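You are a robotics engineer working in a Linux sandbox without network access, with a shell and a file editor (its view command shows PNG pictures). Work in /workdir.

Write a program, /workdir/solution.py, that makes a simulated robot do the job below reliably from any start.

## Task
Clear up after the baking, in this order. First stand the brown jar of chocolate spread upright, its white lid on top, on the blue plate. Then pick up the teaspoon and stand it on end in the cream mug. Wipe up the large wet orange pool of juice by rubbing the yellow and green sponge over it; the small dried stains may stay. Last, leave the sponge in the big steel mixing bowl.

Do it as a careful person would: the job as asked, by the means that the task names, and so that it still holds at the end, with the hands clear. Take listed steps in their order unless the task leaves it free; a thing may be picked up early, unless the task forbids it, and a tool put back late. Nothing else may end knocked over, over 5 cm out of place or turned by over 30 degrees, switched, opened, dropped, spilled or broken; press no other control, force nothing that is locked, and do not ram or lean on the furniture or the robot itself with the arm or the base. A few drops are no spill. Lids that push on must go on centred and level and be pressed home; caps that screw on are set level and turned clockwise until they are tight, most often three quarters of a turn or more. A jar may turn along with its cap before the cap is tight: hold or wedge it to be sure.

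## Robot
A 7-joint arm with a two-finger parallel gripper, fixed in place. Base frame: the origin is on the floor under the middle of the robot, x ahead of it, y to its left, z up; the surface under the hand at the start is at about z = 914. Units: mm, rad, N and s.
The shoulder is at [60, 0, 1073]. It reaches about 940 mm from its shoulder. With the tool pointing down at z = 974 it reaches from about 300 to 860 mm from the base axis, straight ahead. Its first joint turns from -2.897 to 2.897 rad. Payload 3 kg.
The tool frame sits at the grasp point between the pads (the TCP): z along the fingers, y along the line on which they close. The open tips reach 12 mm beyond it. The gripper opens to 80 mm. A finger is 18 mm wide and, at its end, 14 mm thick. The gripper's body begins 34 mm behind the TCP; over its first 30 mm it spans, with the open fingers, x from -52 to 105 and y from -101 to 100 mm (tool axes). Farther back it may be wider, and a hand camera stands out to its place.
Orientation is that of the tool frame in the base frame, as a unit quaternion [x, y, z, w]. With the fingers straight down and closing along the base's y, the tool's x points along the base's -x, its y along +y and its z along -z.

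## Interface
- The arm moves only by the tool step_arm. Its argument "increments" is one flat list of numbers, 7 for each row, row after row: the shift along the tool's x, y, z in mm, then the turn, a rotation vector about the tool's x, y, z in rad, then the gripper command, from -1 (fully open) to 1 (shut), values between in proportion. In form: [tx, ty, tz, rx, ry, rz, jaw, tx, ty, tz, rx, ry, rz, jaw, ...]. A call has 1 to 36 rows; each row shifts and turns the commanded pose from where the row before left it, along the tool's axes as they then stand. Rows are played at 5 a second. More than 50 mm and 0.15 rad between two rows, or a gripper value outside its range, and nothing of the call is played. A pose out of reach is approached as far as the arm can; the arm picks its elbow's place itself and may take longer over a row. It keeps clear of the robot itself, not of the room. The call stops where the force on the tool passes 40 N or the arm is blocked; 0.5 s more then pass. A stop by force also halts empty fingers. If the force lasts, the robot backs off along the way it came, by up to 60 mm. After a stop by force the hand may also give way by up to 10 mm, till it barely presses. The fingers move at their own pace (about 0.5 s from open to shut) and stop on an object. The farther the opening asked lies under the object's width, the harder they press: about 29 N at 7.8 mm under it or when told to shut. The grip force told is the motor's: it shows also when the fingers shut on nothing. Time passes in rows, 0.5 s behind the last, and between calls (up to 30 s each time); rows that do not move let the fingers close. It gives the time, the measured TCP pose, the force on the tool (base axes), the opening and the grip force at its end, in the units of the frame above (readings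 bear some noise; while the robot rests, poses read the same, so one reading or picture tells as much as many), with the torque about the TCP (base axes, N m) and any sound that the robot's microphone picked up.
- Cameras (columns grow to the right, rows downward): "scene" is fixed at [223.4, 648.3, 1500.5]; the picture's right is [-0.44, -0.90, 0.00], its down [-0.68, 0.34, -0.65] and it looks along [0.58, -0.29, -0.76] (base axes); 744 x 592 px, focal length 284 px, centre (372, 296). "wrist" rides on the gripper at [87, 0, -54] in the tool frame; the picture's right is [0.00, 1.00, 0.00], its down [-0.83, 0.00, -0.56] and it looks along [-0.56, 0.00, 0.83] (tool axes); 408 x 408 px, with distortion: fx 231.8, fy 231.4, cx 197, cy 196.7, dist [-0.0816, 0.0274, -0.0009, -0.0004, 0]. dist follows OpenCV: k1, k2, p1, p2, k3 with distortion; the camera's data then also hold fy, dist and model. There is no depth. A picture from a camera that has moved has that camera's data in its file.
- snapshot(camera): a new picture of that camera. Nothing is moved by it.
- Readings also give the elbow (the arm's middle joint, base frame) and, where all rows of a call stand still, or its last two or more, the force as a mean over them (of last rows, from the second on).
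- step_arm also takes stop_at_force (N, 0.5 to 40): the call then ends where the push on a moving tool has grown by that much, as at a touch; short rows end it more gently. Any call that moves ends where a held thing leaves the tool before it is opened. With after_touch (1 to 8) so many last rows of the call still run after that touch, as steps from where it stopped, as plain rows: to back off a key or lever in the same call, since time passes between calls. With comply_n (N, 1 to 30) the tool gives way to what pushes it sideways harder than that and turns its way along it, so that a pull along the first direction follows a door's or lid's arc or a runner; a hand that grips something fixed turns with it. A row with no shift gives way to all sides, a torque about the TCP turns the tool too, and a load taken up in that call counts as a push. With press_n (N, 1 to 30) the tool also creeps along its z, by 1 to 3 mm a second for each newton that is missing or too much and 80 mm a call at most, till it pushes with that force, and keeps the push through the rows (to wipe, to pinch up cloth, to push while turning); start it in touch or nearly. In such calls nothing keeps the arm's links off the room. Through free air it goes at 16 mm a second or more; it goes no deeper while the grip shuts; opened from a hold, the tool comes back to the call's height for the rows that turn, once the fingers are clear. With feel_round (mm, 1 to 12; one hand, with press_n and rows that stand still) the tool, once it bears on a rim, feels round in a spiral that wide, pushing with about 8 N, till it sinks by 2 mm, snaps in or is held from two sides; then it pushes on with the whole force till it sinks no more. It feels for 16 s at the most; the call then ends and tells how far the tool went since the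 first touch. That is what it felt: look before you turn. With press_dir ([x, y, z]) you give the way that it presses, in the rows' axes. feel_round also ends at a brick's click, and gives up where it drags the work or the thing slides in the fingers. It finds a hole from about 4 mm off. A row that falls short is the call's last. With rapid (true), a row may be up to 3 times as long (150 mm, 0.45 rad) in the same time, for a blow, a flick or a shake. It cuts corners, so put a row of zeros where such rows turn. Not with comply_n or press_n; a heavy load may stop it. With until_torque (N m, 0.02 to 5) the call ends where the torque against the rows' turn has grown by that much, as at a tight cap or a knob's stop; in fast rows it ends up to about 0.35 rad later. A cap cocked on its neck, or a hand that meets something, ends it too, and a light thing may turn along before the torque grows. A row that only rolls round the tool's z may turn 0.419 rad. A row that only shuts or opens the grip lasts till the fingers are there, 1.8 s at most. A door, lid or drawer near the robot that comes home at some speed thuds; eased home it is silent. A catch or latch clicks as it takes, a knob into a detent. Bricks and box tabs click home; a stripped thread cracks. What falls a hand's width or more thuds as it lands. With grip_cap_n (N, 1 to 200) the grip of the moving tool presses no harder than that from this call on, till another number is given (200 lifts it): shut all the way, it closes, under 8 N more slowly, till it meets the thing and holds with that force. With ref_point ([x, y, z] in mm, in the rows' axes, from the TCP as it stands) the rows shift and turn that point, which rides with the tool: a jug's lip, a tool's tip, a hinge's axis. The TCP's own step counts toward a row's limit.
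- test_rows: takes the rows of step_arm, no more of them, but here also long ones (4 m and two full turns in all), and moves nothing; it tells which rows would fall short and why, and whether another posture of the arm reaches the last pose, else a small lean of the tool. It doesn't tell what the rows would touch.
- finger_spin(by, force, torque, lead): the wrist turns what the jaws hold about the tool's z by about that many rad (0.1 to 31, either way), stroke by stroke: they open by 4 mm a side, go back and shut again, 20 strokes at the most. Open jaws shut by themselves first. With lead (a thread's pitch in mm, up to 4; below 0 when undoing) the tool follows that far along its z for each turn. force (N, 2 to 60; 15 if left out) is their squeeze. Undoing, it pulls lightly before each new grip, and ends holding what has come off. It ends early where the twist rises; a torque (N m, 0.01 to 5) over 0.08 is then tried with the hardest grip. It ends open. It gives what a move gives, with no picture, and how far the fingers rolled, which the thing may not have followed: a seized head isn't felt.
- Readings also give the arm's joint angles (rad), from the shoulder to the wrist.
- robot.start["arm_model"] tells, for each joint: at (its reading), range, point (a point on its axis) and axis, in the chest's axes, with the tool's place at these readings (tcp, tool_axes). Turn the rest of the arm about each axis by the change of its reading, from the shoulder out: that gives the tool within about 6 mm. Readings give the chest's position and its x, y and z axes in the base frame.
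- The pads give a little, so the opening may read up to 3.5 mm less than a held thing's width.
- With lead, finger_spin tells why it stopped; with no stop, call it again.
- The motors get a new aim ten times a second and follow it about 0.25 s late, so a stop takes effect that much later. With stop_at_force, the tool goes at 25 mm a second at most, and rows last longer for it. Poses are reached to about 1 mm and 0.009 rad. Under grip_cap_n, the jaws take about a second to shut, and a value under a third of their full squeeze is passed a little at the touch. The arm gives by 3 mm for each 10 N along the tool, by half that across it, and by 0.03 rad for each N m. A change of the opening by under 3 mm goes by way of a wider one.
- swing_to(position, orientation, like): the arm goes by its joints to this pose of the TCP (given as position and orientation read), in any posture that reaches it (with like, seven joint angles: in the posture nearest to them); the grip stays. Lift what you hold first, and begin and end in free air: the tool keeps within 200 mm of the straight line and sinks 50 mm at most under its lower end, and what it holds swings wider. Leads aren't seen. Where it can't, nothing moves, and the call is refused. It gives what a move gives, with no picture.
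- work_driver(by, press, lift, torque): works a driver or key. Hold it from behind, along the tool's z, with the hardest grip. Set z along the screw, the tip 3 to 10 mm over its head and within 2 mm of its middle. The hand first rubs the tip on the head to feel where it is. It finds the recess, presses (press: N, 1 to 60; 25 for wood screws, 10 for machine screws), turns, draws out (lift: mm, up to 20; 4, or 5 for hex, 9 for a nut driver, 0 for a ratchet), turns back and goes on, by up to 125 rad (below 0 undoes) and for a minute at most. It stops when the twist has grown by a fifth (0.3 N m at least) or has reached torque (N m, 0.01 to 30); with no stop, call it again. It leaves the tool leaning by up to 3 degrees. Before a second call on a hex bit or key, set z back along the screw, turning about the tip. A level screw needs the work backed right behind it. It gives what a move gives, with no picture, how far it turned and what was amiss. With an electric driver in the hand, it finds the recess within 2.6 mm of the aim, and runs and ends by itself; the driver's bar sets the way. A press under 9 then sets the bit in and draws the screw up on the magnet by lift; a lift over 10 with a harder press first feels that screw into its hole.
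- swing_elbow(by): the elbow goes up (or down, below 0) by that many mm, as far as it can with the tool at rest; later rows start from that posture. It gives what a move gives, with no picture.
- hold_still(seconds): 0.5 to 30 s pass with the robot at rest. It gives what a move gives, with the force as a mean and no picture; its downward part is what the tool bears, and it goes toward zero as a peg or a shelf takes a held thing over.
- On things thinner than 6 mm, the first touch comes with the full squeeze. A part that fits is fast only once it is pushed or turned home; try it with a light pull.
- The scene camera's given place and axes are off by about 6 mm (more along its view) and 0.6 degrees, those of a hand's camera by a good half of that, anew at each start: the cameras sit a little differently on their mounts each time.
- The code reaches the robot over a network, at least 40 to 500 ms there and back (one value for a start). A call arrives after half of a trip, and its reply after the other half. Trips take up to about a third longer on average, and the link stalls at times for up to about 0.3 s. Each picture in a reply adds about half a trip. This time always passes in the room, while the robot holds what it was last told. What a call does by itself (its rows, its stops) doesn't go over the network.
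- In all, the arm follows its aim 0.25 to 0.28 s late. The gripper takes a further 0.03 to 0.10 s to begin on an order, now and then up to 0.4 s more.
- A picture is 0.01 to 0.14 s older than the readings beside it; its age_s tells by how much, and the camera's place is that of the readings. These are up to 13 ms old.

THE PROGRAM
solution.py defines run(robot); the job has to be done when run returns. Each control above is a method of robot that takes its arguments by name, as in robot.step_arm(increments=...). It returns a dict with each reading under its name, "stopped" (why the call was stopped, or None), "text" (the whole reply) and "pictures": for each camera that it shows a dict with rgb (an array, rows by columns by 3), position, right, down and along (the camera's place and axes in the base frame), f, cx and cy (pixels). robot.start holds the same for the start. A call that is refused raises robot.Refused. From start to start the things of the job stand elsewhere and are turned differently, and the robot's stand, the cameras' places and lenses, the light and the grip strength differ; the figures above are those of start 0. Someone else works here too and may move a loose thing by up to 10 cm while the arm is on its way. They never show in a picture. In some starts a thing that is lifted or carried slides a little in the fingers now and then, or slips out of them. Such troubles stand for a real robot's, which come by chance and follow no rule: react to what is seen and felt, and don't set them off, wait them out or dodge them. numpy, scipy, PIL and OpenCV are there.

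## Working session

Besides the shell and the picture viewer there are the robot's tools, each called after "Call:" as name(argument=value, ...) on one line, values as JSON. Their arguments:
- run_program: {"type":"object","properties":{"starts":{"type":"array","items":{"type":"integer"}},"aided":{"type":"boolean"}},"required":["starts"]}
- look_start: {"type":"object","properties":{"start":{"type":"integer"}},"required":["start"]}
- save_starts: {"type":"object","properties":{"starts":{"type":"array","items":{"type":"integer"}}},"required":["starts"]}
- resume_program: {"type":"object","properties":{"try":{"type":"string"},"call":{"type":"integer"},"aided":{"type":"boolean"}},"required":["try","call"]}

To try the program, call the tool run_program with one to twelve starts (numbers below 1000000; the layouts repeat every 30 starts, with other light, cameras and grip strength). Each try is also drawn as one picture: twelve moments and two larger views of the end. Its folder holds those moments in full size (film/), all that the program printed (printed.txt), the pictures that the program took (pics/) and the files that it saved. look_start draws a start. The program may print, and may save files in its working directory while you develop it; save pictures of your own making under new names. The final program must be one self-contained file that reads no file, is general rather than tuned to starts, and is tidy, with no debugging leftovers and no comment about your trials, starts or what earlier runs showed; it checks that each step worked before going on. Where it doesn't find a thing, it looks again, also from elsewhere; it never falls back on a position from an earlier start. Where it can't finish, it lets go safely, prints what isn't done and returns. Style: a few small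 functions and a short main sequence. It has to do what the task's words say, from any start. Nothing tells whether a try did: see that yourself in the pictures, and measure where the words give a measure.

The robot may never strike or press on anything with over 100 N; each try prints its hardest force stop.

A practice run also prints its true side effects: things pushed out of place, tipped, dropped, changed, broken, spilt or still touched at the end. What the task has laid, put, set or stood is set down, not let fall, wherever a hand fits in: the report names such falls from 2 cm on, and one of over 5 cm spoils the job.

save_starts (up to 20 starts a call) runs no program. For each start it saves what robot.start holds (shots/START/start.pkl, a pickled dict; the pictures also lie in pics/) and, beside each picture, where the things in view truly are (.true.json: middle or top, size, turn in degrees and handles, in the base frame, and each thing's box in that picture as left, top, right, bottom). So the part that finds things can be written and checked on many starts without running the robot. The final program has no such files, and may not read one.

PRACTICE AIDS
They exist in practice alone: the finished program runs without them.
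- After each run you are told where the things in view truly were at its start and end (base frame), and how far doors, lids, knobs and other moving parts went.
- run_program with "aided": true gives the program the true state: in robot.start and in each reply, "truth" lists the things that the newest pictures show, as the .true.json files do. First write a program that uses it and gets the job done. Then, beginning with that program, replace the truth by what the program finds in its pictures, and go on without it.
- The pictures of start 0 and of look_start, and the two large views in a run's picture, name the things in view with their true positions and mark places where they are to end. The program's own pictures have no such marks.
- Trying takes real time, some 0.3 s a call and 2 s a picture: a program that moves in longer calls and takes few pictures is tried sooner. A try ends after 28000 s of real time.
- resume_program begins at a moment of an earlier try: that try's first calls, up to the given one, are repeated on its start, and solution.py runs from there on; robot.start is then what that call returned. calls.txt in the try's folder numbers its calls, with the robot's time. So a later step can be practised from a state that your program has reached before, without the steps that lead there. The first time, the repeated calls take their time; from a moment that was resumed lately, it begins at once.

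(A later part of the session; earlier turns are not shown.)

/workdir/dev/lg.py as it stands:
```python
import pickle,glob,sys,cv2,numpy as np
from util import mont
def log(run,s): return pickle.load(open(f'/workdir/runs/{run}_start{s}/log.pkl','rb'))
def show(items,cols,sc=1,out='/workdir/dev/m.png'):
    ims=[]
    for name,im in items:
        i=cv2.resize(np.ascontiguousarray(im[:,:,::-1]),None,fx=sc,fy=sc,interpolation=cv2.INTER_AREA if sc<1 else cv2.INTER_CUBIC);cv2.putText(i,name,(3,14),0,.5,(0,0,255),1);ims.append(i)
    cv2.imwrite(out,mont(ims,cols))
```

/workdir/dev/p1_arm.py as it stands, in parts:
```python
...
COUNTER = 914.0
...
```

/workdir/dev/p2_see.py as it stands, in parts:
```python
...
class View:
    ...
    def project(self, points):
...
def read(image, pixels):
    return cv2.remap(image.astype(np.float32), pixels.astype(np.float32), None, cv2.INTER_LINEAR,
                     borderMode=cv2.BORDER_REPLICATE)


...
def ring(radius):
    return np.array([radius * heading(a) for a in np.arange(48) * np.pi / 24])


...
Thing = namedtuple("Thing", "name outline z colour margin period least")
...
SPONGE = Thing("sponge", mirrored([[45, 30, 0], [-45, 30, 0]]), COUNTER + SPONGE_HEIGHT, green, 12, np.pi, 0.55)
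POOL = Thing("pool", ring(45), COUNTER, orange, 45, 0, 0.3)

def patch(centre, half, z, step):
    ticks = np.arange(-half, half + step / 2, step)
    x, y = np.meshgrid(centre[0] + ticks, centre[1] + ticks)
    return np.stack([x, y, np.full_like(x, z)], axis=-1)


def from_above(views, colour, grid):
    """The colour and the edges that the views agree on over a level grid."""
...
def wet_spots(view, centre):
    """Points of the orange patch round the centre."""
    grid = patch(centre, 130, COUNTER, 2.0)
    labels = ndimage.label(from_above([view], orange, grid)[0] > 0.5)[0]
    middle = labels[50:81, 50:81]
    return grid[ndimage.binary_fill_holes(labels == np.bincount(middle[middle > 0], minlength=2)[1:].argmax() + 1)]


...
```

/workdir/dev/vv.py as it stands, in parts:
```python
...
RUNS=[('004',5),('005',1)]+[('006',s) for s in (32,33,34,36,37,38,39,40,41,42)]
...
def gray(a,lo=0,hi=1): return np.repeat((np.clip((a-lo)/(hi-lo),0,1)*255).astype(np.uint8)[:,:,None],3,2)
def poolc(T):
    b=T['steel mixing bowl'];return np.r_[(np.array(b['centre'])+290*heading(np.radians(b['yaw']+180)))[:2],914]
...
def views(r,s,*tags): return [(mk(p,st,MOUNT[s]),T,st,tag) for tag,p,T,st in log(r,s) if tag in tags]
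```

```bash
cd /workdir; cat dev/p4_job.py dev/harness.py dev/build.sh
```

```text
# ---------------------------------------------------------------- the job

class Kitchen:
    """The arm, its cameras and what they have shown so far."""

    def __init__(self, robot):
        self.robot, self.arm = robot, Arm(robot)
        self.mount = np.zeros(6)
        self.places, self.clutter, self.pool = {}, None, None
        self.way_back = None

    def look(self):
        position, frame = self.arm.measured()
        fingers = [corners_of(box) @ frame.T + position for box in hand_boxes(self.arm.state["width"])[:5]]
        return View(self.robot.snapshot(camera="wrist")["pictures"]["wrist"], self.mount, fingers)

    def see(self, thing, views, near, half=140):
        """The thing's place if the views show it near the point, else None."""
        place, score = locate(views, thing, near, half)
        if score < thing.least:
            return None
        self.places[thing.name] = place
        return place

    def guesses(self, thing):
        """Where the thing may be: where it was, where the scene camera shows it, where a look all round does."""
        if thing.name in self.places:
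            yield self.places[thing.name]
        tried = []
        for view_pose in [None, None] + [overlook(SHOULDER + 420 * heading(a)) for a in (0, 0.7, 1.4, -0.7, -1.4)]:
            if view_pose is None:
                view = View(self.robot.snapshot(camera="scene")["pictures"]["scene"])
            else:
                self.arm.travel(view_pose)
                view = self.look()
            place, score = locate([view], thing, SHOULDER + [300, 0, 0], 800, tried)
            if score > 0.75 * thing.least:
                tried.append(place)
                yield place

    def find(self, thing, aside=0.0):
        """Look down on the thing; gives its place and that view."""
        for guess in self.guesses(thing):
            for _ in range(2):
                self.arm.travel(overlook(guess, aside))
                view = self.look()
                place = self.see(thing, [view], guess)
                if place is None:
                    break
                if apart(place, guess) < 60:
                    return place, view
                guess = place
        raise Trouble(f"the {thing.name} is nowhere to be seen")

    def survey(self):
        """Look at the work place from five sides, for the things and for the clutter between them."""
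        outward = bearing(0.75 * self.find(SPONGE)[0] + 0.25 * self.places.get("bowl", self.places["sponge"]))
        views, centre = [], SHOULDER + 640 * heading(outward)
        for reach, rise, turn in ((380, 325, -0.22), (520, 315, -0.18), (450, 355, 0), (520, 315, 0.18), (380, 325, 0.22)):
            self.arm.travel(pose_at(SHOULDER + reach * heading(outward + turn), COUNTER + rise, None, -0.1))
            views.append(self.look())
        for thing in (SPOON, MUG, POOL):
            self.see(thing, views, centre, 400)
        for thing in (MUG, POOL, BOWL):
            if thing.name not in self.places:
                self.find(thing)
        self.clutter = standing_points(views, centre)
        for name, radius in (("sponge", 75), ("mug", MUG_RADIUS + 14), ("bowl", BOWL_RADIUS + 15)):
            known = np.linalg.norm(self.clutter[:, :2] - self.places[name][:2], axis=1) < radius
            self.clutter = self.clutter[~known | (name == "sponge") & (self.clutter[:, 2] > SPONGE.z + 10)]

    def obstacles(self, with_sponge=True):
        points = [self.clutter, wall(self.places["mug"], MUG_RADIUS, MUG_RIM),
                  wall(self.places["bowl"], BOWL_RADIUS + 1, BOWL_RIM, 55)]
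        if with_sponge:
            points += [wall(end, 35, SPONGE.z) for end in placed([[-17, 0, 0], [17, 0, 0]], self.places["sponge"])]
        return np.vstack(points)

    def reach_for(self, thing, way, opening):
        """Come down the way to just over the thing, looking twice whether it still lies there."""
        arm, place = self.arm, self.places[thing.name]
        arm.grip(opening)
        arm.travel(way[0])
        seen, score = locate([self.look()], thing, place, 60)
        if score < 0.8 * thing.least or apart(seen, place) > 15 or abs(np.sin(seen[2] - place[2])) > 0.15:
            raise Trouble(f"the {thing.name} is not where it was")
        way = [shifted(pose, (seen - place) * [1, 1, 0]) for pose in way]
        self.way_back = way[::-1]
        if any(arm.feel(pose, 6) for pose in way[1:-1]):
            raise Trouble(f"the hand met something over the {thing.name}")
        if match([self.look()], thing, seen, 8, seen[2] + np.array([-0.05, 0, 0.05]), 1.5)[1] < 0.5 * thing.least:
            raise Trouble(f"the {thing.name} is no longer under the hand")
        return way[-1]

    def back_out(self):
        """Leave a low place by the way that led there."""
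        self.arm.move(*[pose for pose in self.way_back if pose[2] > self.arm.pose[2] + 5] or [self.arm.pose], step=25)

    def let_go(self):
        """Put what the hand holds back where it was taken, and get the hand clear."""
        arm = self.arm
        if arm.holds():
            if apart(arm.pose, self.way_back[0]) > 10 or arm.pose[2] > self.way_back[-1][2]:
                arm.travel(self.way_back[-1])
            any(arm.feel(pose, 4) for pose in self.way_back[::-1] if pose[2] < arm.pose[2])
        arm.grip(min(80, max(SPOON_OPENING, 2 * arm.state["width"])) if arm.holds() else max(30, arm.state["width"]))
        if self.way_back and apart(arm.pose, self.way_back[0]) < 60:
            self.back_out()


def grip_jar(kitchen):
    """Take the jar by its lid. The looks from three sides also show how the hand's camera sits."""
    arm, views = kitchen.arm, []
    arm.grip(80)
    place, view = kitchen.find(JAR)
    kitchen.see(BOWL, [view], place)
    for rise, twist in ((170, 0.0), (120, 1.5), (80, -1.5)):
        arm.move(pose_at(place, JAR.z + rise, bearing(place) + np.pi + twist))
        views.append(kitchen.look())
    lid, mount, agreed = fit_lid(views, np.r_[place[:2], JAR.z], kitchen.mount, 1.0)
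    if agreed > 0.6:
        kitchen.mount = mount
        arm.move(pose_at(lid, lid[2] + 80), pose_at(lid, lid[2] + 34))
        lid, _, agreed = fit_lid([kitchen.look()], lid, mount, 0.01)
    if agreed <= 0.6:
        raise Trouble("the jar's lid did not show clearly")
    kitchen.way_back = [pose_at(lid, lid[2] + rise) for rise in (-13, 30, 125)]
    arm.move(pose_at(lid, lid[2] + 22))
    if arm.feel(kitchen.way_back[0], 8):
        raise Trouble("a finger met the jar's lid")
    if not 66 < arm.grip(0) < 78:
        raise Trouble("the fingers did not get the jar's lid")
    kitchen.back_out()


def stand_jar_on_plate(kitchen):
    arm = kitchen.arm
    plate = kitchen.find(PLATE)[0]
    grip_jar(kitchen)
    height, standing = arm.pose[2], PLATE_FLOOR + JAR_HEIGHT - 13
    for _ in range(4):
        arm.move(*arc(arm.pose, pose_at(plate, height), 30), pose_at(plate, standing + 60), step=30)
        seen = kitchen.see(PLATE, [kitchen.look()], plate)
        if seen is not None and apart(seen, plate) < 20:
            arm.move(pose_at(seen, standing + 25), step=20)
            seen = kitchen.see(PLATE, [kitchen.look()], plate)
            if seen is not None and apart(seen, arm.pose) < 12:
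                break
        arm.move(pose_at(arm.pose, height))
        plate = kitchen.find(PLATE)[0] if seen is None else seen
    else:
        raise Trouble("the plate does not stay in its place")
    if not arm.feel(pose_at(arm.pose, standing - 10), 4, 3) or not arm.holds():
        raise Trouble("the jar did not touch down on the plate")
    arm.grip(80)
    arm.move(shifted(arm.pose, 130 * UP))
    views = [kitchen.look()]
    jar, plate = (kitchen.see(thing, views, arm.pose) for thing in (JAR, PLATE))
    if jar is None or plate is None or apart(jar, plate) > 25:
        raise Trouble("the jar is not seen in the middle of the plate")


def held_spoon(kitchen, view, tip, axis):
    tip, axis, score = fit_held_spoon(view, *kitchen.arm.measured(), tip, axis)
    if score < 0.42:
        raise Trouble("the spoon does not lie well in the fingers")
    return tip, axis


def grip_spoon(kitchen):
    """Pick the spoon up; gives its tip and axis in the tool's axes, and whether this grip can stand it in the mug."""
    arm = kitchen.arm
    spoon, view = kitchen.find(SPOON)
    for thing in (MUG, SPONGE):
        kitchen.see(thing, [view], kitchen.places[thing.name])
    points = kitchen.obstacles()
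    direct = grips_to_stand(spoon, kitchen.places["mug"], points)
    plans = direct or grips_to_shift(spoon, points)
    if not plans:
        raise Trouble("there is no room to grip the spoon")
    way, tip, axis = plans[0]
    pose = kitchen.reach_for(SPOON, way, SPOON_OPENING)
    if arm.feel(shifted(pose, 4 * UP), 3) or not arm.feel(shifted(pose, -5 * UP), 3, 1.5):
        raise Trouble("the fingertips did not touch down beside the spoon")
    if not 4.5 < arm.grip(0) < 11:
        arm.grip(SPOON_OPENING)
        raise Trouble("the fingers did not get the spoon's handle")
    kitchen.back_out()
    return tip, axis, bool(direct)


def shift_spoon(kitchen, tip, axis):
    """Lay the spoon down where there is room for a better grip."""
    arm, places, points = kitchen.arm, kitchen.places, kitchen.obstacles()
    flat = np.unique(np.vstack([points, wall(places["pool"], 65, COUNTER + 1)])[:, :2].round(), axis=0)
    pose = free_place([places[name] for name in ("spoon", "mug", "sponge", "pool")], flat, tip, axis, points)
    arm.travel(shifted(pose, 30 * UP))
    arm.feel(shifted(pose, 6 * UP), 3) or arm.feel(shifted(pose, -4 * UP), 3, 1.5)
    position, frame = arm.measured()
    places["spoon"] = position + frame @ (tip - axis * SPOON_LENGTH / 2)
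    arm.grip(SPOON_OPENING)
    arm.move(shifted(arm.pose, 80 * UP))


def lower_spoon(kitchen, tip, axis):
    """Lower the spoon's tip to the floor of the mug; False if the mug or the spoon was not where expected."""
    arm = kitchen.arm
    mug, view = kitchen.find(MUG, 100)
    tip, axis = held_spoon(kitchen, view, tip, axis)
    merit, (over, pose) = spoon_stands(mug, tip, axis, kitchen.obstacles())[0]
    if merit < -8:
        raise Trouble("there is no room to stand the spoon in the mug")
    arm.move(shifted(over, 30 * UP - 30 * heading(bearing(mug))), over, duck=True)
    if not arm.feel((over + pose) / 2, 2.5):
        view = kitchen.look()
        seen = match([view], MUG, mug, 12, [0.0], 1.5)[1] > 0.8 * MUG.least
        if seen and arm.feel(shifted(pose, -20 * UP), 2.5, 3) and arm.holds() and arm.pose[2] < pose[2] + 18:
            return True
    arm.move(over, step=20)
    return False


def stand_spoon_in_mug(kitchen):
    arm = kitchen.arm
    if kitchen.clutter is None:
        kitchen.survey()
    tip, axis, direct = grip_spoon(kitchen)
    if not direct:
        shift_spoon(kitchen, tip, axis)
        tip, axis, direct = grip_spoon(kitchen)
    if not direct or not any(lower_spoon(kitchen, tip, axis) for _ in range(3)):
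        raise Trouble("the spoon did not go into the mug")
    arm.grip(30)
    arm.move(shifted(arm.pose, -70 * axes(arm.pose)[:, 2]), step=15)
    view = kitchen.look()
    arm.move(shifted(arm.pose, 60 * UP), duck=True)
    if handle_score(view, kitchen.places["mug"]) < 0.3:
        raise Trouble("the spoon's handle is not seen over the mug")


def hold_sponge(kitchen):
    arm = kitchen.arm
    if not arm.holds():
        ways = sponge_grips(kitchen.find(SPONGE)[0], kitchen.obstacles(False))
        if not ways:
            raise Trouble("there is no room to grip the sponge")
        arm.feel(kitchen.reach_for(SPONGE, ways[0], 80), 5)
        arm.grip(36)
        kitchen.back_out()
    if not arm.holds():
        raise Trouble("the fingers did not get the sponge")


def rub(arm, lanes, points):
    start = pose_at(lanes[0], COUNTER + 50, wiping_yaw(lanes, points))
    arm.travel(start)
    if not arm.feel(shifted(start, -36 * UP), 4, 3):
        raise Trouble("the sponge did not touch the counter")
    corners = [np.r_[lane[:2], arm.pose[2:]] for lane in lanes]
    rubbed = arm.follow([pose for a, b in zip(corners, corners[1:]) for pose in line(a, b, 15)], press_n=6)
    arm.move(shifted(arm.pose, 60 * UP), step=20)
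    if not rubbed or not arm.holds():
        raise Trouble("the rubbing was broken off")


def wipe_pool(kitchen):
    arm = kitchen.arm
    if kitchen.pool is None:
        place, view = kitchen.find(POOL)
        kitchen.pool = wet_spots(view, place)
    hold_sponge(kitchen)
    for crosswise in (False, True):
        rub(arm, wiping_lanes(kitchen.pool, crosswise), kitchen.obstacles(False))
    centre = kitchen.pool.mean(axis=0)
    arm.travel(overlook(centre))
    grid = patch(centre, 100, COUNTER, 2.0)
    around = cKDTree(kitchen.pool).query(grid)[0] < 15
    if 4 * np.sum(around & (from_above([kitchen.look()], orange, grid)[0] > 0.5)) > 60:
        raise Trouble("some juice is left")


def leave_sponge_in_bowl(kitchen):
    arm = kitchen.arm
    hold_sponge(kitchen)
    bowl = kitchen.find(BOWL)[0]
    arm.move(pose_at(bowl, BOWL_RIM + 110), duck=True)
    if match([kitchen.look()], BOWL, bowl, 12, [0.0], 2.0)[1] < 0.8 * BOWL.least:
        raise Trouble("the bowl is not where it was")
    arm.move(pose_at(bowl, BOWL_RIM + 20))
    if not arm.feel(pose_at(bowl, BOWL_FLOOR + 12), 4, 4) or arm.pose[2] > BOWL_FLOOR + 45:
        arm.move(pose_at(bowl, BOWL_RIM + 60))
        raise Trouble("the sponge did not touch down on the bowl's floor")
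    arm.grip(80)
    arm.move(pose_at(bowl, BOWL_RIM + 20), overlook(bowl), step=25)
    if kitchen.see(SPONGE._replace(z=BOWL_FLOOR + SPONGE_HEIGHT, least=0.35), [kitchen.look()], bowl, 60) is None:
        raise Trouble("the sponge is not seen in the bowl")


def persist(kitchen, step, tries=6):
    """Try the step till it works; after each failed try the hand lets go and gets clear."""
    for _ in range(tries):
        try:
            step(kitchen)
            return True
        except (Trouble, kitchen.robot.Refused) as trouble:
            print(f"{step.__name__}: {trouble}")
        with suppress(Trouble, kitchen.robot.Refused):
            kitchen.let_go()
    return False


def run(robot):
    kitchen = Kitchen(robot)
    steps = [stand_jar_on_plate, stand_spoon_in_mug, wipe_pool, leave_sponge_in_bowl]
    while steps and persist(kitchen, steps[0]):
        steps.pop(0)
    print("Not done: " + ", ".join(step.__name__.replace("_", " ") for step in steps) if steps else "All done.")


# ---- development harness (not part of the final program)
import pickle,sys,traceback
np.set_printoptions(suppress=True,precision=2)
_job=run;_F=None
def note(*a): print('   #',*a,file=_F,flush=True)
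def _who(n):
    fr=sys._getframe(n);who=[]
    while fr and len(who)<6 and fr.f_code.co_name not in('persist','run','<module>'):
        if fr.f_code.co_name not in('call','follow','<genexpr>','wrapped'): who.append(fr.f_code.co_name)
        fr=fr.f_back
    return who
class Spy:
    def __init__(s,robot): s.r=robot;s.start=robot.start;s.Refused=robot.Refused;s.n=0;s.T={};s.pics=[];s.state=robot.start;s.upd(robot.start)
    def upd(s,r):
        for x in r.get('truth',[]):
            if x['name']=='side plate' and 'side plate' in s.T and apart(x['centre'],s.T['side plate']['centre'])>150: continue
            s.T[x['name']]=x
    def __getattr__(s,name):
        def call(**k):
            s.n+=1;who=_who(1)
            try: r=getattr(s.r,name)(**k)
            except Exception as e: print(s.n,name,'REFUSED',e,'@',*who,file=_F,flush=True);raise
            s.upd(r)
            if 'position' in r:
                s.state={a:b for a,b in r.items() if a not in('truth','pictures')}
                extra=[l[:110] for l in r['text'].split('\n') if l.split(':')[0] not in('time','position','orientation','ft_force','mean force','wrist_torque','width','grasp_force','joint angles','elbow','chest position','chest axes',"joints allow a turn about the tool's z of")]
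                extra=['TOUCH' if 'as much as was asked' in l else l for l in extra]
                print(s.n,name[:5],r['time'],[round(x) for x in r['position']],'F',r['ft_force'],'w',r['width'],r['grasp_force'],'q',[round(x,1) for x in r['joint angles']],*extra,'@',*who,file=_F,flush=True)
            else:
                print(s.n,name,k.get('camera',''),r['text'][:90] if name=='test_rows' else '','@',*who,file=_F,flush=True)
                for c,p in r['pictures'].items(): s.pics.append((f'{s.n} '+' '.join(who),p,dict(s.T),s.state))
            return r
        return call
def _wrap(name,show):
    f=globals()[name]
    def wrapped(*a,**k):
        r=f(*a,**k);t=show(a,r)
        if t: note(name,t)
        return r
    globals()[name]=wrapped
_wrap('locate',lambda a,r:f'{a[1].name} n={len(a[0])} {r[0]} score {r[1]:.2f}')
_wrap('match',lambda a,r:None if 'locate' in _who(3)[:1] else f'{a[1].name} off {r[0][:2]-a[2][:2]} score {r[1]:.2f}')
_wrap('fit_lid',lambda a,r:f'{r[0]} {r[1][:3]} agreed {r[2]:.2f}')
_wrap('fit_held_spoon',lambda a,r:f'tip {r[0]} was {a[3]} pitch {np.arctan2(r[1][2],r[1][0]):.2f} score {r[2]:.2f}')
_wrap('handle_score',lambda a,r:f'score {r:.2f}')
_wrap('grips_to_stand',lambda a,r:f'{len(r)} {r[0][0][-1] if r else ""}')
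_wrap('grips_to_shift',lambda a,r:f'{len(r)} {r[0][0][-1] if r else ""}')
_wrap('sponge_grips',lambda a,r:f'{len(r)} {r[0][-1] if r else ""}')
_wrap('spoon_stands',lambda a,r:None if 'grips_to_stand' in _who(3)[:1] else f'merit {r[0][0]:.1f} {r[0][1][1]}')
_wrap('free_place',lambda a,r:f'{r}')
_wrap('wet_spots',lambda a,r:f'area {4*len(r)}')
_K=[]
_init=Kitchen.__init__
def _kinit(s,r): _init(s,r);_K.append(s)
Kitchen.__init__=_kinit
_tinit=Trouble.__init__
def _ti(s,*a): _tinit(s,*a);note('TROUBLE',*a)
Trouble.__init__=_ti
def run(robot):
    global _F
    _F=open('spy.txt','w');robot=Spy(robot)
    try: _job(robot)
    except Exception: print(traceback.format_exc()[-700:])
    finally:
        k=_K[-1];print('t',robot.state['time'],'calls',robot.n)
        pickle.dump(dict(pics=[(t,{**p,'rgb':cv2.imencode('.png',p['rgb'])[1]},T,s) for t,p,T,s in robot.pics],mount=k.mount,places=k.places,clutter=k.clutter,pool=k.pool),open('log.pkl','wb'))
#!/bin/sh
# build.sh [dev] : solution.py from the parts; with "dev" the logging harness is appended
cd /workdir/dev
cat p1_arm.py p2_see.py p3_plan.py p4_job.py > ../solution.py
[ "$1" = dev ] && cat harness.py >> ../solution.py
cd .. && python3 -c "import solution" && wc -l solution.py
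```

```bash
cd /workdir; cat dev/vv.py dev/t12.py dev/aid.py; ls runs | head -50
```

```text
# dev helpers: load the parts, build views from logs
import sys,time,pickle
for part in ('p1_arm','p2_see','p3_plan','p4_job','aid'):
    try: exec(compile(open(f'/workdir/dev/{part}.py').read(),part,'exec'))
    except FileNotFoundError: pass
from lg import log,show
from util import load,truth,mont
np.set_printoptions(suppress=True,linewidth=200,precision=2)
RUNS=[('004',5),('005',1)]+[('006',s) for s in (32,33,34,36,37,38,39,40,41,42)]
def mk(p,st=None,mount=np.zeros(6)):
    if p['rgb'].shape[0]!=408 and 'dist' not in p or st is None: return View(p)
    if np.linalg.norm(p['position']-st['position'])>110: return View(p)
    R=Rotation.from_quat(st['orientation']).as_matrix()
    return View(p,mount,[corners_of(b)@R.T+st['position'] for b in hand_boxes(st['width'])[:5]])
def gray(a,lo=0,hi=1): return np.repeat((np.clip((a-lo)/(hi-lo),0,1)*255).astype(np.uint8)[:,:,None],3,2)
def poolc(T):
    b=T['steel mixing bowl'];return np.r_[(np.array(b['centre'])+290*heading(np.radians(b['yaw']+180)))[:2],914]
try: MOUNT=pickle.load(open('/workdir/dev/mounts.pkl','rb'))
except: pass
def views(r,s,*tags): return [(mk(p,st,MOUNT[s]),T,st,tag) for tag,p,T,st in log(r,s) if tag in tags]
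from vv import *
for r,s in RUNS:
    L=log(r,s);T=L[0][2];c=np.r_[T['lid']['centre'][:2],1031.]
    V=[mk(p,st) for tag,p,_,st in L if tag=='cal'];pl,sc=locate(V[:1],JAR,c,140)
    lid,m,q=fit_lid(V,np.r_[pl[:2],1031],np.zeros(6),1)
    VV=views(r,s,'survey');V=[v[0] for v in VV];T=VV[-1][1];pc=poolc(T);t=time.time()
    pool=locate(V,POOL,pc,400);o=match(V,POOL,pc,400,[0],4,[pool[0]]);C=standing_points(V,SHOULDER+640*heading(bearing(T['teaspoon']['centre'])))
    j=[locate([v[0]],JAR,v[1]['lid']['centre'],140)[1] for v in views(r,s,'jaronplate')]
    h=[handle_score(v[0],true_mug(v[1])) for v in views(r,s,'mugafter','muginto')]+[handle_score(v,true_mug(T)) for v in V[1:3]]
    w=wet_spots(V[4],pool[0])
    print(s,'lid %.2f'%sc,lid-c,q.round(2),'pool %.2f/%.2f'%(pool[1],o[1]),4*len(w),len(C),'onplate',np.array(j),'handle',np.array(h),'%.1f'%(time.time()-t))
def true_points(T, skip=()):
    b=T['steel mixing bowl'];a=np.radians(b['yaw']+90);c=np.array(b['centre'][:2])
    cf=lambda u,v:c+u*heading(a)[:2]+v*heading(a+np.pi/2)[:2]
    P=[wall(c,130,1039,55)]
    for u,v,r,h in[(145,476,26,45),(220,476,26,45),(210,561,37,110),(170,660,51,125),(240,-40,100,20),(480,300,40,92),(554,151,40,280)]:
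        P.append(wall(cf(u,v),r,COUNTER+h))
    m=true_mug(T);P.append(wall(m,39,1009));h=np.array(T['mug']['handles'][0])
    d=(h-m)[:2]/73
    for k in(48,58,70):P.append(wall(m[:2]+k*d,7,1000))
    if 'sponge' not in skip:
        s=true_sponge(T)
        for k in(-18,18):P.append(wall(s[:2]+k*heading(s[2])[:2],36,946))
    return np.vstack(P)
def true_sponge(T):
    c=np.array(T['sponge']['corners'])[:,:2];e=[c[1]-c[0],c[2]-c[1]];e=max(e,key=np.linalg.norm)
    return np.r_[T['sponge']['centre'][:2],np.arctan2(e[1],e[0])]
def true_spoon(T): return np.r_[T['teaspoon']['centre'][:2],np.radians(T['teaspoon']['yaw'])]
def true_mug(T):
    m=np.array(T['mug']['centre']);d=(np.array(T['mug']['handles'][0])-m)*[1,1,0];return m-19*d/np.linalg.norm(d)
003_start0
004_start5
005_start1
006_start32
006_start33
006_start34
006_start36
006_start37
006_start38
006_start39
006_start40
006_start41
006_start42
007_start35
007_start5
```

```bash
cd /workdir/dev; cat > t13.py <<'E'
from vv import *
out=[]
for r,s in RUNS[:8]:
    VV=views(r,s,'survey');V=[v[0] for v in VV];T=VV[-1][1];pc=poolc(T)
    grid=patch(pc,130,COUNTER,2.0)
    for i in (0,2,4):
        px=V[i].project(grid)
        out.append((f'{s} v{i}',cv2.remap(V[i].picture['rgb'],px.astype(np.float32),None,cv2.INTER_LINEAR)))
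        out.append((f'{4*len(wet_spots(V[i],pc))}',gray(from_above([V[i]],orange,grid)[0])))
    out.append(('all',gray(from_above(V,orange,grid)[0])))
show(out,7,1.2)
E
python3 t13.py
```

```text
(no output)
```

View /workdir/dev/m.png

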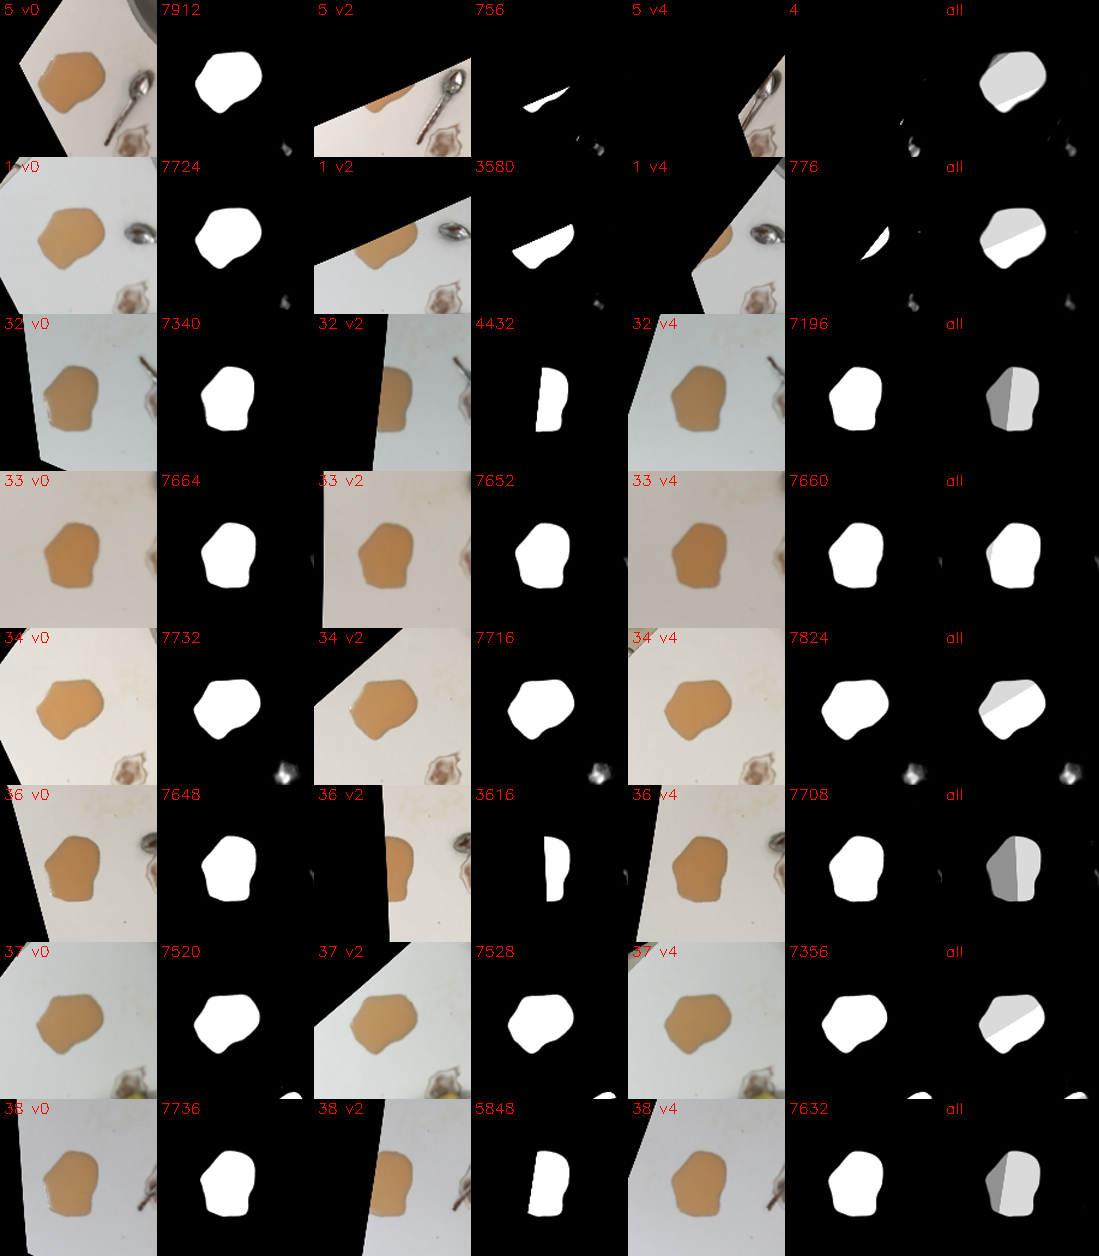

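```bash
cd /workdir; python3 - <<'E'
import re
p='dev/p2_see.py';s=open(p).read()
s=s.replace('POOL = Thing("pool", ring(45), COUNTER, orange, 45, 0, 0.3)','POOL = Thing("pool", ring(45), COUNTER, orange, 45, 0, 0.42)')
open(p,'w').write(s)
E
dev/build.sh dev
```

```text
1038 solution.py
```

Call:
run_program(starts=[100,101])

```text
start 100: the program ran to its end; ended at 235 s after 128 calls; force stops 0; side effects: none; picture: runs/008_start100/film.png
truly, at the start (base frame, mm): choc spread jar middle [453.0, 212.0, 973.0], turned -45.0 degrees; side plate middle [665.0, -66.0, 924.0], turned -115.0 degrees; teaspoon middle [459.0, 524.0, 921.0], turned 153.0 degrees; mug middle [620.0, 605.0, 961.0], turned 93.0 degrees; sponge middle [276.0, 533.0, 930.0]; steel mixing bowl middle [453.0, 212.0, 976.0], turned -45.0 degrees; lid middle [453.0, 212.0, 1021.0], turned -45.0 degrees; coffee pod middle [219.0, 651.0, 936.0], turned -45.0 degrees; can lid middle [205.0, 757.0, 1024.0], turned -45.0 degrees; coffee pod middle [272.0, 704.0, 936.0], turned -5.0 degrees
truly, at the end (base frame, mm): choc spread jar middle [663.0, -67.0, 975.0], turned -80.0 degrees; side plate middle [665.0, -66.0, 924.0], turned -115.0 degrees; teaspoon middle [638.0, 600.0, 985.0], turned -131.0 degrees; mug middle [620.0, 605.0, 961.0], turned 93.0 degrees; sponge middle [453.0, 212.0, 934.0]; steel mixing bowl middle [453.0, 212.0, 976.0], turned -45.0 degrees; side plate middle [651.0, 354.0, 924.0], turned -45.0 degrees; lid middle [663.0, -67.0, 1024.0], turned -80.0 degrees
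truly, parts that move: coffee drawer slides from 0 (shut) to 380 (open) mm: 0 at the start, 0 to 0 on the way, 0 at the end; utensil drawer slides from 0 (shut) to 380 (open) mm: 0 at the start, 0 to 0 on the way, 0 at the end
All done.
t 234.8 calls 128

start 101: the program ran to its end; ended at 321 s after 196 calls; force stops 0; side effects: top sponge was laid on the spill, not wiped over it; picture: runs/008_start101/film.png
truly, at the start (base frame, mm): choc spread jar middle [488.0, 177.0, 973.0], turned -45.0 degrees; side plate middle [663.0, -63.0, 924.0], turned 81.0 degrees; teaspoon middle [307.0, 535.0, 921.0], turned -131.0 degrees; mug middle [676.0, 566.0, 961.0], turned 16.0 degrees; sponge middle [426.0, 393.0, 930.0]; steel mixing bowl middle [488.0, 177.0, 976.0], turned -45.0 degrees; lid middle [488.0, 177.0, 1021.0], turned -45.0 degrees
truly, at the end (base frame, mm): choc spread jar middle [665.0, -63.0, 975.0], turned -73.0 degrees; side plate middle [663.0, -63.0, 924.0], turned 81.0 degrees; teaspoon middle [393.0, 537.0, 921.0], turned -1.0 degrees; mug middle [676.0, 566.0, 961.0], turned 16.0 degrees; sponge middle [426.0, 393.0, 930.0]; steel mixing bowl middle [488.0, 177.0, 976.0], turned -45.0 degrees; coffee pod middle [255.0, 615.0, 936.0], turned -45.0 degrees; coffee pod middle [308.0, 668.0, 936.0], turned -5.0 degrees; can lid middle [240.0, 721.0, 1024.0], turned -45.0 degrees; food can middle [240.0, 721.0, 968.0], turned -45.0 degrees; tumbler middle [615.0, 728.0, 960.0], turned -45.0 degrees; pod jar middle [141.0, 764.0, 975.0], turned 17.0 degrees; measuring jug middle [467.0, 863.0, 986.0], turned -25.0 degrees; side plate middle [686.0, 318.0, 924.0], turned -45.0 degrees; degreaser bottle middle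 [767.0, 668.0, 1028.0], turned -45.0 degrees; degreaser spray head middle [774.0, 675.0, 1054.0], turned -45.0 degrees
truly, parts that move: coffee drawer slides from 0 (shut) to 380 (open) mm: 0 at the start, 0 to 0 on the way, 0 at the end; degreaser trigger turns from 0 (shut) to 22 (open) degrees: -0 at the start, -0 to -0 on the way, -0 at the end
stand_jar_on_plate: the arm stopped on its way (stopped in row 6: the held thing left the tool; the commanded pose is now the measured one)
stand_spoon_in_mug: the fingers did not get the spoon's handle
stand_spoon_in_mug: the fingers did not get the spoon's handle
stand_spoon_in_mug: the fingers did not get the spoon's handle
stand_spoon_in_mug: the arm stopped on its way (stopped in row 7: the held thing left the tool; the commanded pose is now the measured one)
stand_spoon_in_mug: the spoon does not lie well in the fingers
stand_spoon_in_mug: the arm stopped on its way (stopped in row 7: the held thing left the tool; the commanded pose is now the measured one)
Not done: stand spoon in mug, wipe pool, leave sponge in bowl
t 321.4 calls 196
```

View /workdir/runs/008_start100/film.png

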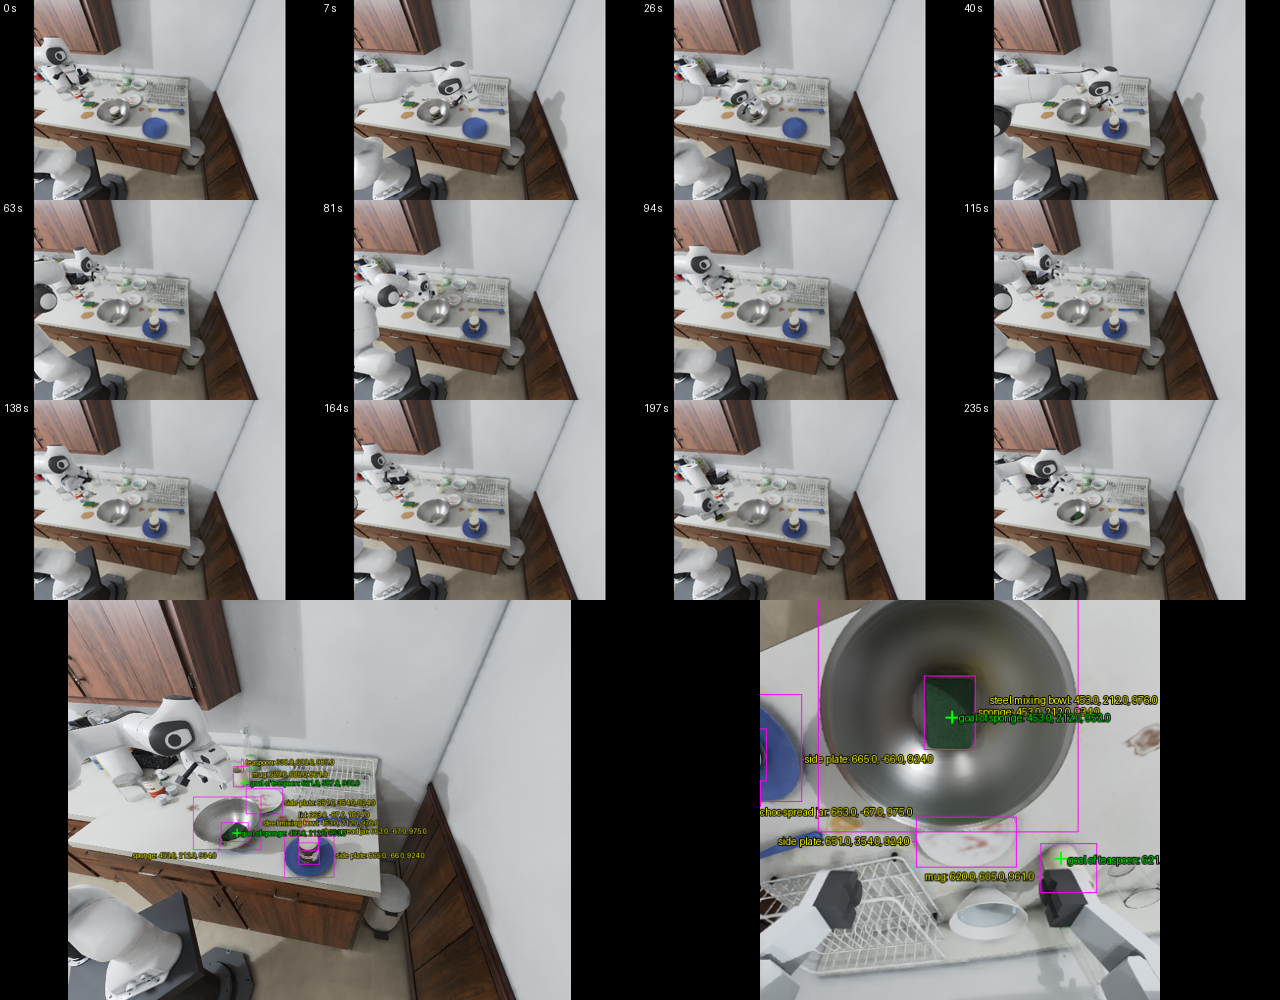

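```bash
cd /workdir; cut -c1-210 runs/008_start101/spy.txt | sed 's/ q \[[^]]*\]//' | head -150
```

```text
1 snapshot scene  @ guesses find stand_jar_on_plate
   # locate plate n=1 [668. -72.   0.] score 0.84
2 step_ 3.4 [668, -72, 1181] F [-0.2, -0.6, 0.7] w 80.0 0.0 @ move travel find stand_jar_on_plate
3 snapshot wrist  @ look find stand_jar_on_plate
   # locate plate n=1 [660.  -62.5   0. ] score 0.75
4 step_ 4.8 [668, -72, 1182] F [0.6, 0.6, 0.2] w 80.0 0.0 @ grip grip_jar stand_jar_on_plate
5 snapshot scene  @ guesses find grip_jar stand_jar_on_plate
   # locate jar n=1 [489.5 174.5   0. ] score 0.80
6 step_ 7.7 [490, 174, 1214] F [0.5, 0.2, -0.4] w 80.0 0.0 @ move travel find grip_jar stand_jar_on_plate
7 snapshot wrist  @ look find grip_jar stand_jar_on_plate
   # locate jar n=1 [483. 176.   0.] score 0.93
   # locate bowl n=1 [484.5 176.    0. ] score 0.61
8 step_ 8.7 [484, 176, 1202] F [0.2, 0.4, -0.1] w 80.0 0.1 @ move grip_jar stand_jar_on_plate
9 snapshot wrist  @ look grip_jar stand_jar_on_plate
10 step_ 11.9 [483, 176, 1150] F [-0.9, 0.0, -0.7] w 80.0 0.0 @ move grip_jar stand_jar_on_plate
11 snapshot wrist  @ look grip_jar stand_jar_on_plate
12 step_ 17.5 [483, 176, 1110] F [-0.1, -0.7, 0.8] w 80.0 0.2 @ move grip_jar stand_jar_on_plate
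13 snapshot wrist  @ look grip_jar stand_jar_on_plate
   # fit_lid [ 486.85  176.74 1030.96] [-0.87  2.09  1.68] agreed 1.00
14 step_ 21.2 [487, 177, 1064] F [0.1, -0.7, 0.4] w 80.0 0.1 @ move grip_jar stand_jar_on_plate
15 snapshot wrist  @ look grip_jar stand_jar_on_plate
   # fit_lid [ 487.06  176.71 1030.86] [-0.87  2.09  1.68] agreed 0.98
16 step_ 22.1 [487, 177, 1052] F [-0.1, 0.3, -0.3] w 80.0 0.2 @ move grip_jar stand_jar_on_plate
17 step_ 24.2 [488, 177, 1019] F [0.1, 0.7, -0.3] w 80.0 0.1 @ feel grip_jar stand_jar_on_plate
18 step_ 25.4 [488, 177, 1019] F [0.0, -0.3, 2.6] w 73.4 19.6 @ grip grip_jar stand_jar_on_plate
19 step_ 27.4 [487, 176, 1150] F [-0.7, -0.3, 0.0] w 0.1 14.6 stopped in row 6: the held thing left the tool; the commanded pose is now the measured one @ move back_out g
   # TROUBLE the arm stopped on its way (stopped in row 6: the held thing left the tool; the commanded pose is now the measured one)
20 step_ 28.8 [487, 176, 1150] F [0.3, -0.2, 0.7] w 30.1 0.0 @ grip let_go
21 step_ 29.6 [487, 176, 1156] F [-1.0, -0.2, -0.8] w 30.1 0.0 @ move back_out let_go
22 step_ 33.0 [660, -60, 1189] F [-0.4, 0.2, -1.0] w 30.1 0.0 @ move travel find stand_jar_on_plate
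23 snapshot wrist  @ look find stand_jar_on_plate
   # locate plate n=1 [664.  -62.5   0. ] score 0.81
24 step_ 35.2 [659, -63, 1189] F [-0.8, -0.7, -0.4] w 80.0 0.1 @ grip grip_jar stand_jar_on_plate
25 step_ 38.0 [483, 175, 1214] F [0.6, -1.1, -1.0] w 80.0 0.0 @ move travel find grip_jar stand_jar_on_plate
26 snapshot wrist  @ look find grip_jar stand_jar_on_plate
   # locate jar n=1 [483.  174.5   0. ] score 0.92
   # locate bowl n=1 [489.5 177.    0. ] score 0.61
27 step_ 39.1 [483, 175, 1201] F [-0.8, -0.4, 0.2] w 80.0 0.2 @ move grip_jar stand_jar_on_plate
28 snapshot wrist  @ look grip_jar stand_jar_on_plate
29 step_ 42.2 [484, 175, 1151] F [-0.1, 0.6, 1.1] w 80.0 0.1 @ move grip_jar stand_jar_on_plate
30 snapshot wrist  @ look grip_jar stand_jar_on_plate
31 step_ 47.8 [483, 174, 1111] F [0.6, -0.3, -0.5] w 80.0 0.1 @ move grip_jar stand_jar_on_plate
32 snapshot wrist  @ look grip_jar stand_jar_on_plate
   # fit_lid [ 484.48  175.22 1030.91] [-1.    2.51  1.7 ] agreed 1.00
33 step_ 51.4 [485, 176, 1064] F [-0.4, -0.5, 0.6] w 80.0 0.0 @ move grip_jar stand_jar_on_plate
34 snapshot wrist  @ look grip_jar stand_jar_on_plate
   # fit_lid [ 484.68  175.15 1030.94] [-1.    2.51  1.7 ] agreed 0.96
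35 step_ 52.4 [484, 175, 1053] F [-0.3, 0.6, -0.8] w 80.0 0.0 @ move grip_jar stand_jar_on_plate
36 step_ 54.5 [485, 176, 1017] F [-0.3, 0.6, -0.7] w 80.0 0.0 @ feel grip_jar stand_jar_on_plate
37 step_ 56.6 [485, 176, 1018] F [-0.5, -0.1, 0.7] w 73.3 19.9 @ grip grip_jar stand_jar_on_plate
38 step_ 59.2 [484, 175, 1156] F [0.4, 0.4, -5.9] w 73.3 20.1 @ move back_out grip_jar stand_jar_on_plate
39 step_ 63.0 [665, -62, 1081] F [0.7, 0.0, -5.9] w 73.3 20.0 @ move stand_jar_on_plate
40 snapshot wrist  @ look stand_jar_on_plate
   # locate plate n=1 [664.  -62.5   0. ] score 0.61
41 step_ 64.2 [664, -62, 1046] F [-0.4, -0.6, -6.4] w 73.3 20.2 @ move stand_jar_on_plate
42 snapshot wrist  @ look stand_jar_on_plate
   # locate plate n=1 [662.5 -62.5   0. ] score 0.60
43 step_ 67.2 [664, -63, 1020] F [0.5, -0.5, -5.2] w 73.3 19.6 TOUCH @ feel stand_jar_on_plate
44 step_ 68.6 [664, -63, 1020] F [-1.0, -0.5, 0.7] w 80.0 0.0 @ grip stand_jar_on_plate
45 step_ 70.0 [665, -64, 1150] F [0.2, -0.8, -0.5] w 80.0 0.0 @ move stand_jar_on_plate
46 snapshot wrist  @ look stand_jar_on_plate
   # locate jar n=1 [663.3 -63.2   0. ] score 0.69
   # locate plate n=1 [664.3 -63.2   0. ] score 0.71
47 snapshot scene  @ guesses find survey stand_spoon_in_mug
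   # locate sponge n=1 [429.   390.     2.57] score 0.91
48 step_ 76.9 [428, 390, 1213] F [0.0, -0.2, 0.5] w 80.0 0.1 @ move travel find survey stand_spoon_in_mug
49 snapshot wrist  @ look find survey stand_spoon_in_mug
   # locate sponge n=1 [425.   394.     2.57] score 0.93
50 step_ 79.4 [391, 184, 1239] F [0.9, -0.8, 0.5] w 80.0 0.1 @ move travel survey stand_spoon_in_mug
51 snapshot wrist  @ look survey stand_spoon_in_mug
52 step_ 81.2 [503, 271, 1229] F [-1.1, -0.4, 1.2] w 80.0 0.0 @ move travel survey stand_spoon_in_mug
53 snapshot wrist  @ look survey stand_spoon_in_mug
54 step_ 82.8 [396, 299, 1269] F [0.3, 0.9, -0.4] w 80.0 0.1 @ move travel survey stand_spoon_in_mug
55 snapshot wrist  @ look survey stand_spoon_in_mug
56 step_ 84.3 [380, 410, 1230] F [-0.7, -0.4, 0.5] w 80.0 0.1 @ move travel survey stand_spoon_in_mug
57 snapshot wrist  @ look survey stand_spoon_in_mug
58 step_ 86.1 [282, 307, 1240] F [0.0, -0.6, 0.4] w 80.0 0.2 @ move travel survey stand_spoon_in_mug
59 snapshot wrist  @ look survey stand_spoon_in_mug
   # locate spoon n=5 [308.74 531.87   4.03] score 0.61
   # locate mug n=5 [661.74 561.87   0.  ] score 0.50
   # locate pool n=5 [274.24 375.87   0.  ] score 0.70
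60 step_ 90.8 [309, 533, 1213] F [-0.8, -0.3, 0.7] w 80.0 0.1 @ move travel find grip_spoon stand_spoon_in_mug
61 snapshot wrist  @ look find grip_spoon stand_spoon_in_mug
   # locate spoon n=1 [306.24 534.37   4.  ] score 0.75
   # locate mug n=1 [562.74 536.37   0.  ] score 0.42
   # locate sponge n=1 [425.   397.5    2.56] score 0.47
   # grips_to_stand 0 
   # grips_to_shift 25 [306.24 534.37 929.12   4.35  -0.3 ]
62 step_ 93.1 [309, 532, 1214] F [-0.5, 0.6, 0.8] w 36.4 0.1 @ grip reach_for grip_spoon stand_spoon_in_mug
63 step_ 95.3 [305, 536, 1039] F [0.4, 0.4, -0.1] w 36.4 0.0 @ move travel reach_for grip_spoon stand_spoon_in_mug
64 snapshot wrist  @ look reach_for grip_spoon stand_spoon_in_mug
   # locate spoon n=1 [307.74 535.87   4.  ] score 0.65
65 step_ 97.7 [308, 534, 1010] F [0.7, -0.2, 0.3] w 36.4 0.0 @ feel reach_for grip_spoon stand_spoon_in_mug
66 step_ 99.5 [308, 536, 979] F [0.0, 0.1, 0.5] w 36.4 0.0 @ feel reach_for grip_spoon stand_spoon_in_mug
67 step_ 101.2 [308, 535, 954] F [0.4, 0.2, 0.6] w 36.4 0.1 @ feel reach_for grip_spoon stand_spoon_in_mug
68 snapshot wrist  @ look reach_for grip_spoon stand_spoon_in_mug
   # match spoon off [ 1.5 -4.5] score 0.51
69 step_ 103.0 [307, 536, 933] F [-0.2, 0.5, 0.4] w 36.4 0.0 @ feel grip_spoon stand_spoon_in_mug
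70 step_ 104.7 [308, 536, 928] F [0.0, 0.7, 0.4] w 36.4 0.2 TOUCH @ feel grip_spoon stand_spoon_in_mug
71 step_ 106.1 [308, 536, 928] F [-1.3, -0.2, 0.1] w 2.6 20.2 @ grip grip_spoon stand_spoon_in_mug
72 step_ 107.3 [308, 536, 928] F [-0.5, -0.4, 0.3] w 36.5 0.0 @ grip grip_spoon stand_spoon_in_mug
   # TROUBLE the fingers did not get the spoon's handle
73 step_ 108.5 [308, 536, 928] F [0.4, 0.3, 0.0] w 36.5 0.1 @ grip let_go
74 step_ 110.5 [308, 536, 1038] F [0.8, -0.4, 0.0] w 36.5 0.1 @ move back_out let_go
75 step_ 112.8 [306, 534, 1214] F [0.4, 0.0, -0.5] w 36.5 0.1 @ move travel find grip_spoon stand_spoon_in_mug
76 snapshot wrist  @ look find grip_spoon stand_spoon_in_mug
   # locate spoon n=1 [296.24 540.37   4.17] score 0.77
   # locate mug n=1 [557.24 533.37   0.  ] score 0.43
   # locate sponge n=1 [424.   397.5    2.56] score 0.43
   # grips_to_stand 0 
   # grips_to_shift 25 [303.98 553.22 929.12   4.52  -0.3 ]
77 step_ 115.0 [306, 534, 1214] F [1.1, 0.3, -0.3] w 36.5 0.0 @ grip reach_for grip_spoon stand_spoon_in_mug
78 step_ 117.4 [304, 553, 1040] F [0.9, -0.3, -0.3] w 36.5 0.0 @ move travel reach_for grip_spoon stand_spoon_in_mug
79 snapshot wrist  @ look reach_for grip_spoon stand_spoon_in_mug
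   # locate spoon n=1 [297.74 542.87   4.16] score 0.57
80 step_ 119.9 [304, 555, 1008] F [0.6, 0.2, 0.4] w 36.5 0.1 @ feel reach_for grip_spoon stand_spoon_in_mug
81 step_ 121.7 [306, 556, 979] F [-0.4, 0.3, -0.8] w 36.5 0.0 @ feel reach_for grip_spoon stand_spoon_in_mug
82 step_ 123.3 [306, 556, 954] F [-0.3, 0.4, -0.3] w 36.5 0.0 @ feel reach_for grip_spoon stand_spoon_in_mug
83 snapshot wrist  @ look reach_for grip_spoon stand_spoon_in_mug
   # match spoon off [ 4.5 -4.5] score 0.42
84 step_ 125.1 [306, 556, 933] F [-0.1, -0.3, 0.0] w 36.5 0.2 @ feel grip_spoon stand_spoon_in_mug
85 step_ 126.9 [306, 555, 928] F [-0.1, -0.4, 0.8] w 36.5 0.0 TOUCH @ feel grip_spoon stand_spoon_in_mug
86 step_ 128.1 [305, 555, 929] F [-0.5, -0.3, 1.8] w 2.1 19.5 @ grip grip_spoon stand_spoon_in_mug
87 step_ 129.5 [305, 555, 929] F [-0.2, -0.2, -0.9] w 36.4 0.2 @ grip grip_spoon stand_spoon_in_mug
   # TROUBLE the fingers did not get the spoon's handle
88 step_ 130.7 [305, 555, 928] F [0.8, 0.1, 2.6] w 36.3 0.0 @ grip let_go
89 step_ 132.7 [305, 556, 1038] F [0.3, -0.1, 0.6] w 36.4 0.0 @ move back_out let_go
90 step_ 134.9 [297, 540, 1213] F [-1.0, 0.4, -0.6] w 36.4 0.0 @ move travel find grip_spoon stand_spoon_in_mug
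91 snapshot wrist  @ look find grip_spoon stand_spoon_in_mug
   # locate spoon n=1 [291.24 542.87   4.27] score 0.73
   # locate mug n=1 [560.74 539.37   0.  ] score 0.40
   # locate sponge n=1 [424.5  397.5    2.61] score 0.35
   # grips_to_stand 0 
   # grips_to_shift 27 [291.24 542.87 929.12   4.27  -0.3 ]
92 step_ 137.2 [296, 541, 1214] F [0.0, -0.8, 0.0] w 36.4 0.1 @ grip reach_for grip_spoon stand_spoon_in_mug
93 step_ 139.5 [291, 543, 1040] F [-1.0, -0.1, 0.6] w 36.4 0.1 @ move travel reach_for grip_spoon stand_spoon_in_mug
94 snapshot wrist  @ look reach_for grip_spoon stand_spoon_in_mug
   # locate spoon n=1 [291.24 541.37   4.27] score 0.65
95 step_ 141.9 [291, 541, 1009] F [0.1, -0.8, 0.1] w 36.4 0.0 @ feel reach_for grip_spoon stand_spoon_in_mug
96 step_ 143.7 [291, 541, 978] F [0.0, 0.7, -0.3] w 36.4 0.0 @ feel reach_for grip_spoon stand_spoon_in_mug
97 step_ 145.3 [291, 540, 954] F [0.2, 0.5, -0.3] w 36.4 0.1 @ feel reach_for grip_spoon stand_spoon_in_mug
98 snapshot wrist  @ look reach_for grip_spoon stand_spoon_in_mug
   # match spoon off [ 0.  -1.5] score 0.50
99 step_ 147.1 [291, 541, 933] F [-0.3, -0.3, -0.2] w 36.4 0.0 @ feel grip_spoon stand_spoon_in_mug
100 step_ 148.8 [292, 542, 929] F [0.2, -0.2, 0.3] w 36.4 0.1 TOUCH @ feel grip_spoon stand_spoon_in_mug
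101 step_ 150.0 [292, 542, 929] F [-0.3, 0.4, 0.2] w 5.5 20.6 @ grip grip_spoon stand_spoon_in_mug
102 step_ 152.0 [291, 542, 1038] F [-0.6, 0.7, -1.1] w 5.5 20.0 @ move back_out grip_spoon stand_spoon_in_mug
   # free_place [392.38 516.97 929.12   5.74  -0.3 ]
103 step_ 154.8 [229, 396, 1224] F [1.0, 0.1, -0.1] w 5.5 19.8 @ move travel shift_spoon stand_spoon_in_mug
104 swing 157.6 [292, 362, 1224] F [0.4, -0.4, 0.4] w 5.4 20.3 @ swing travel shift_spoon stand_spoon_in_mug
```

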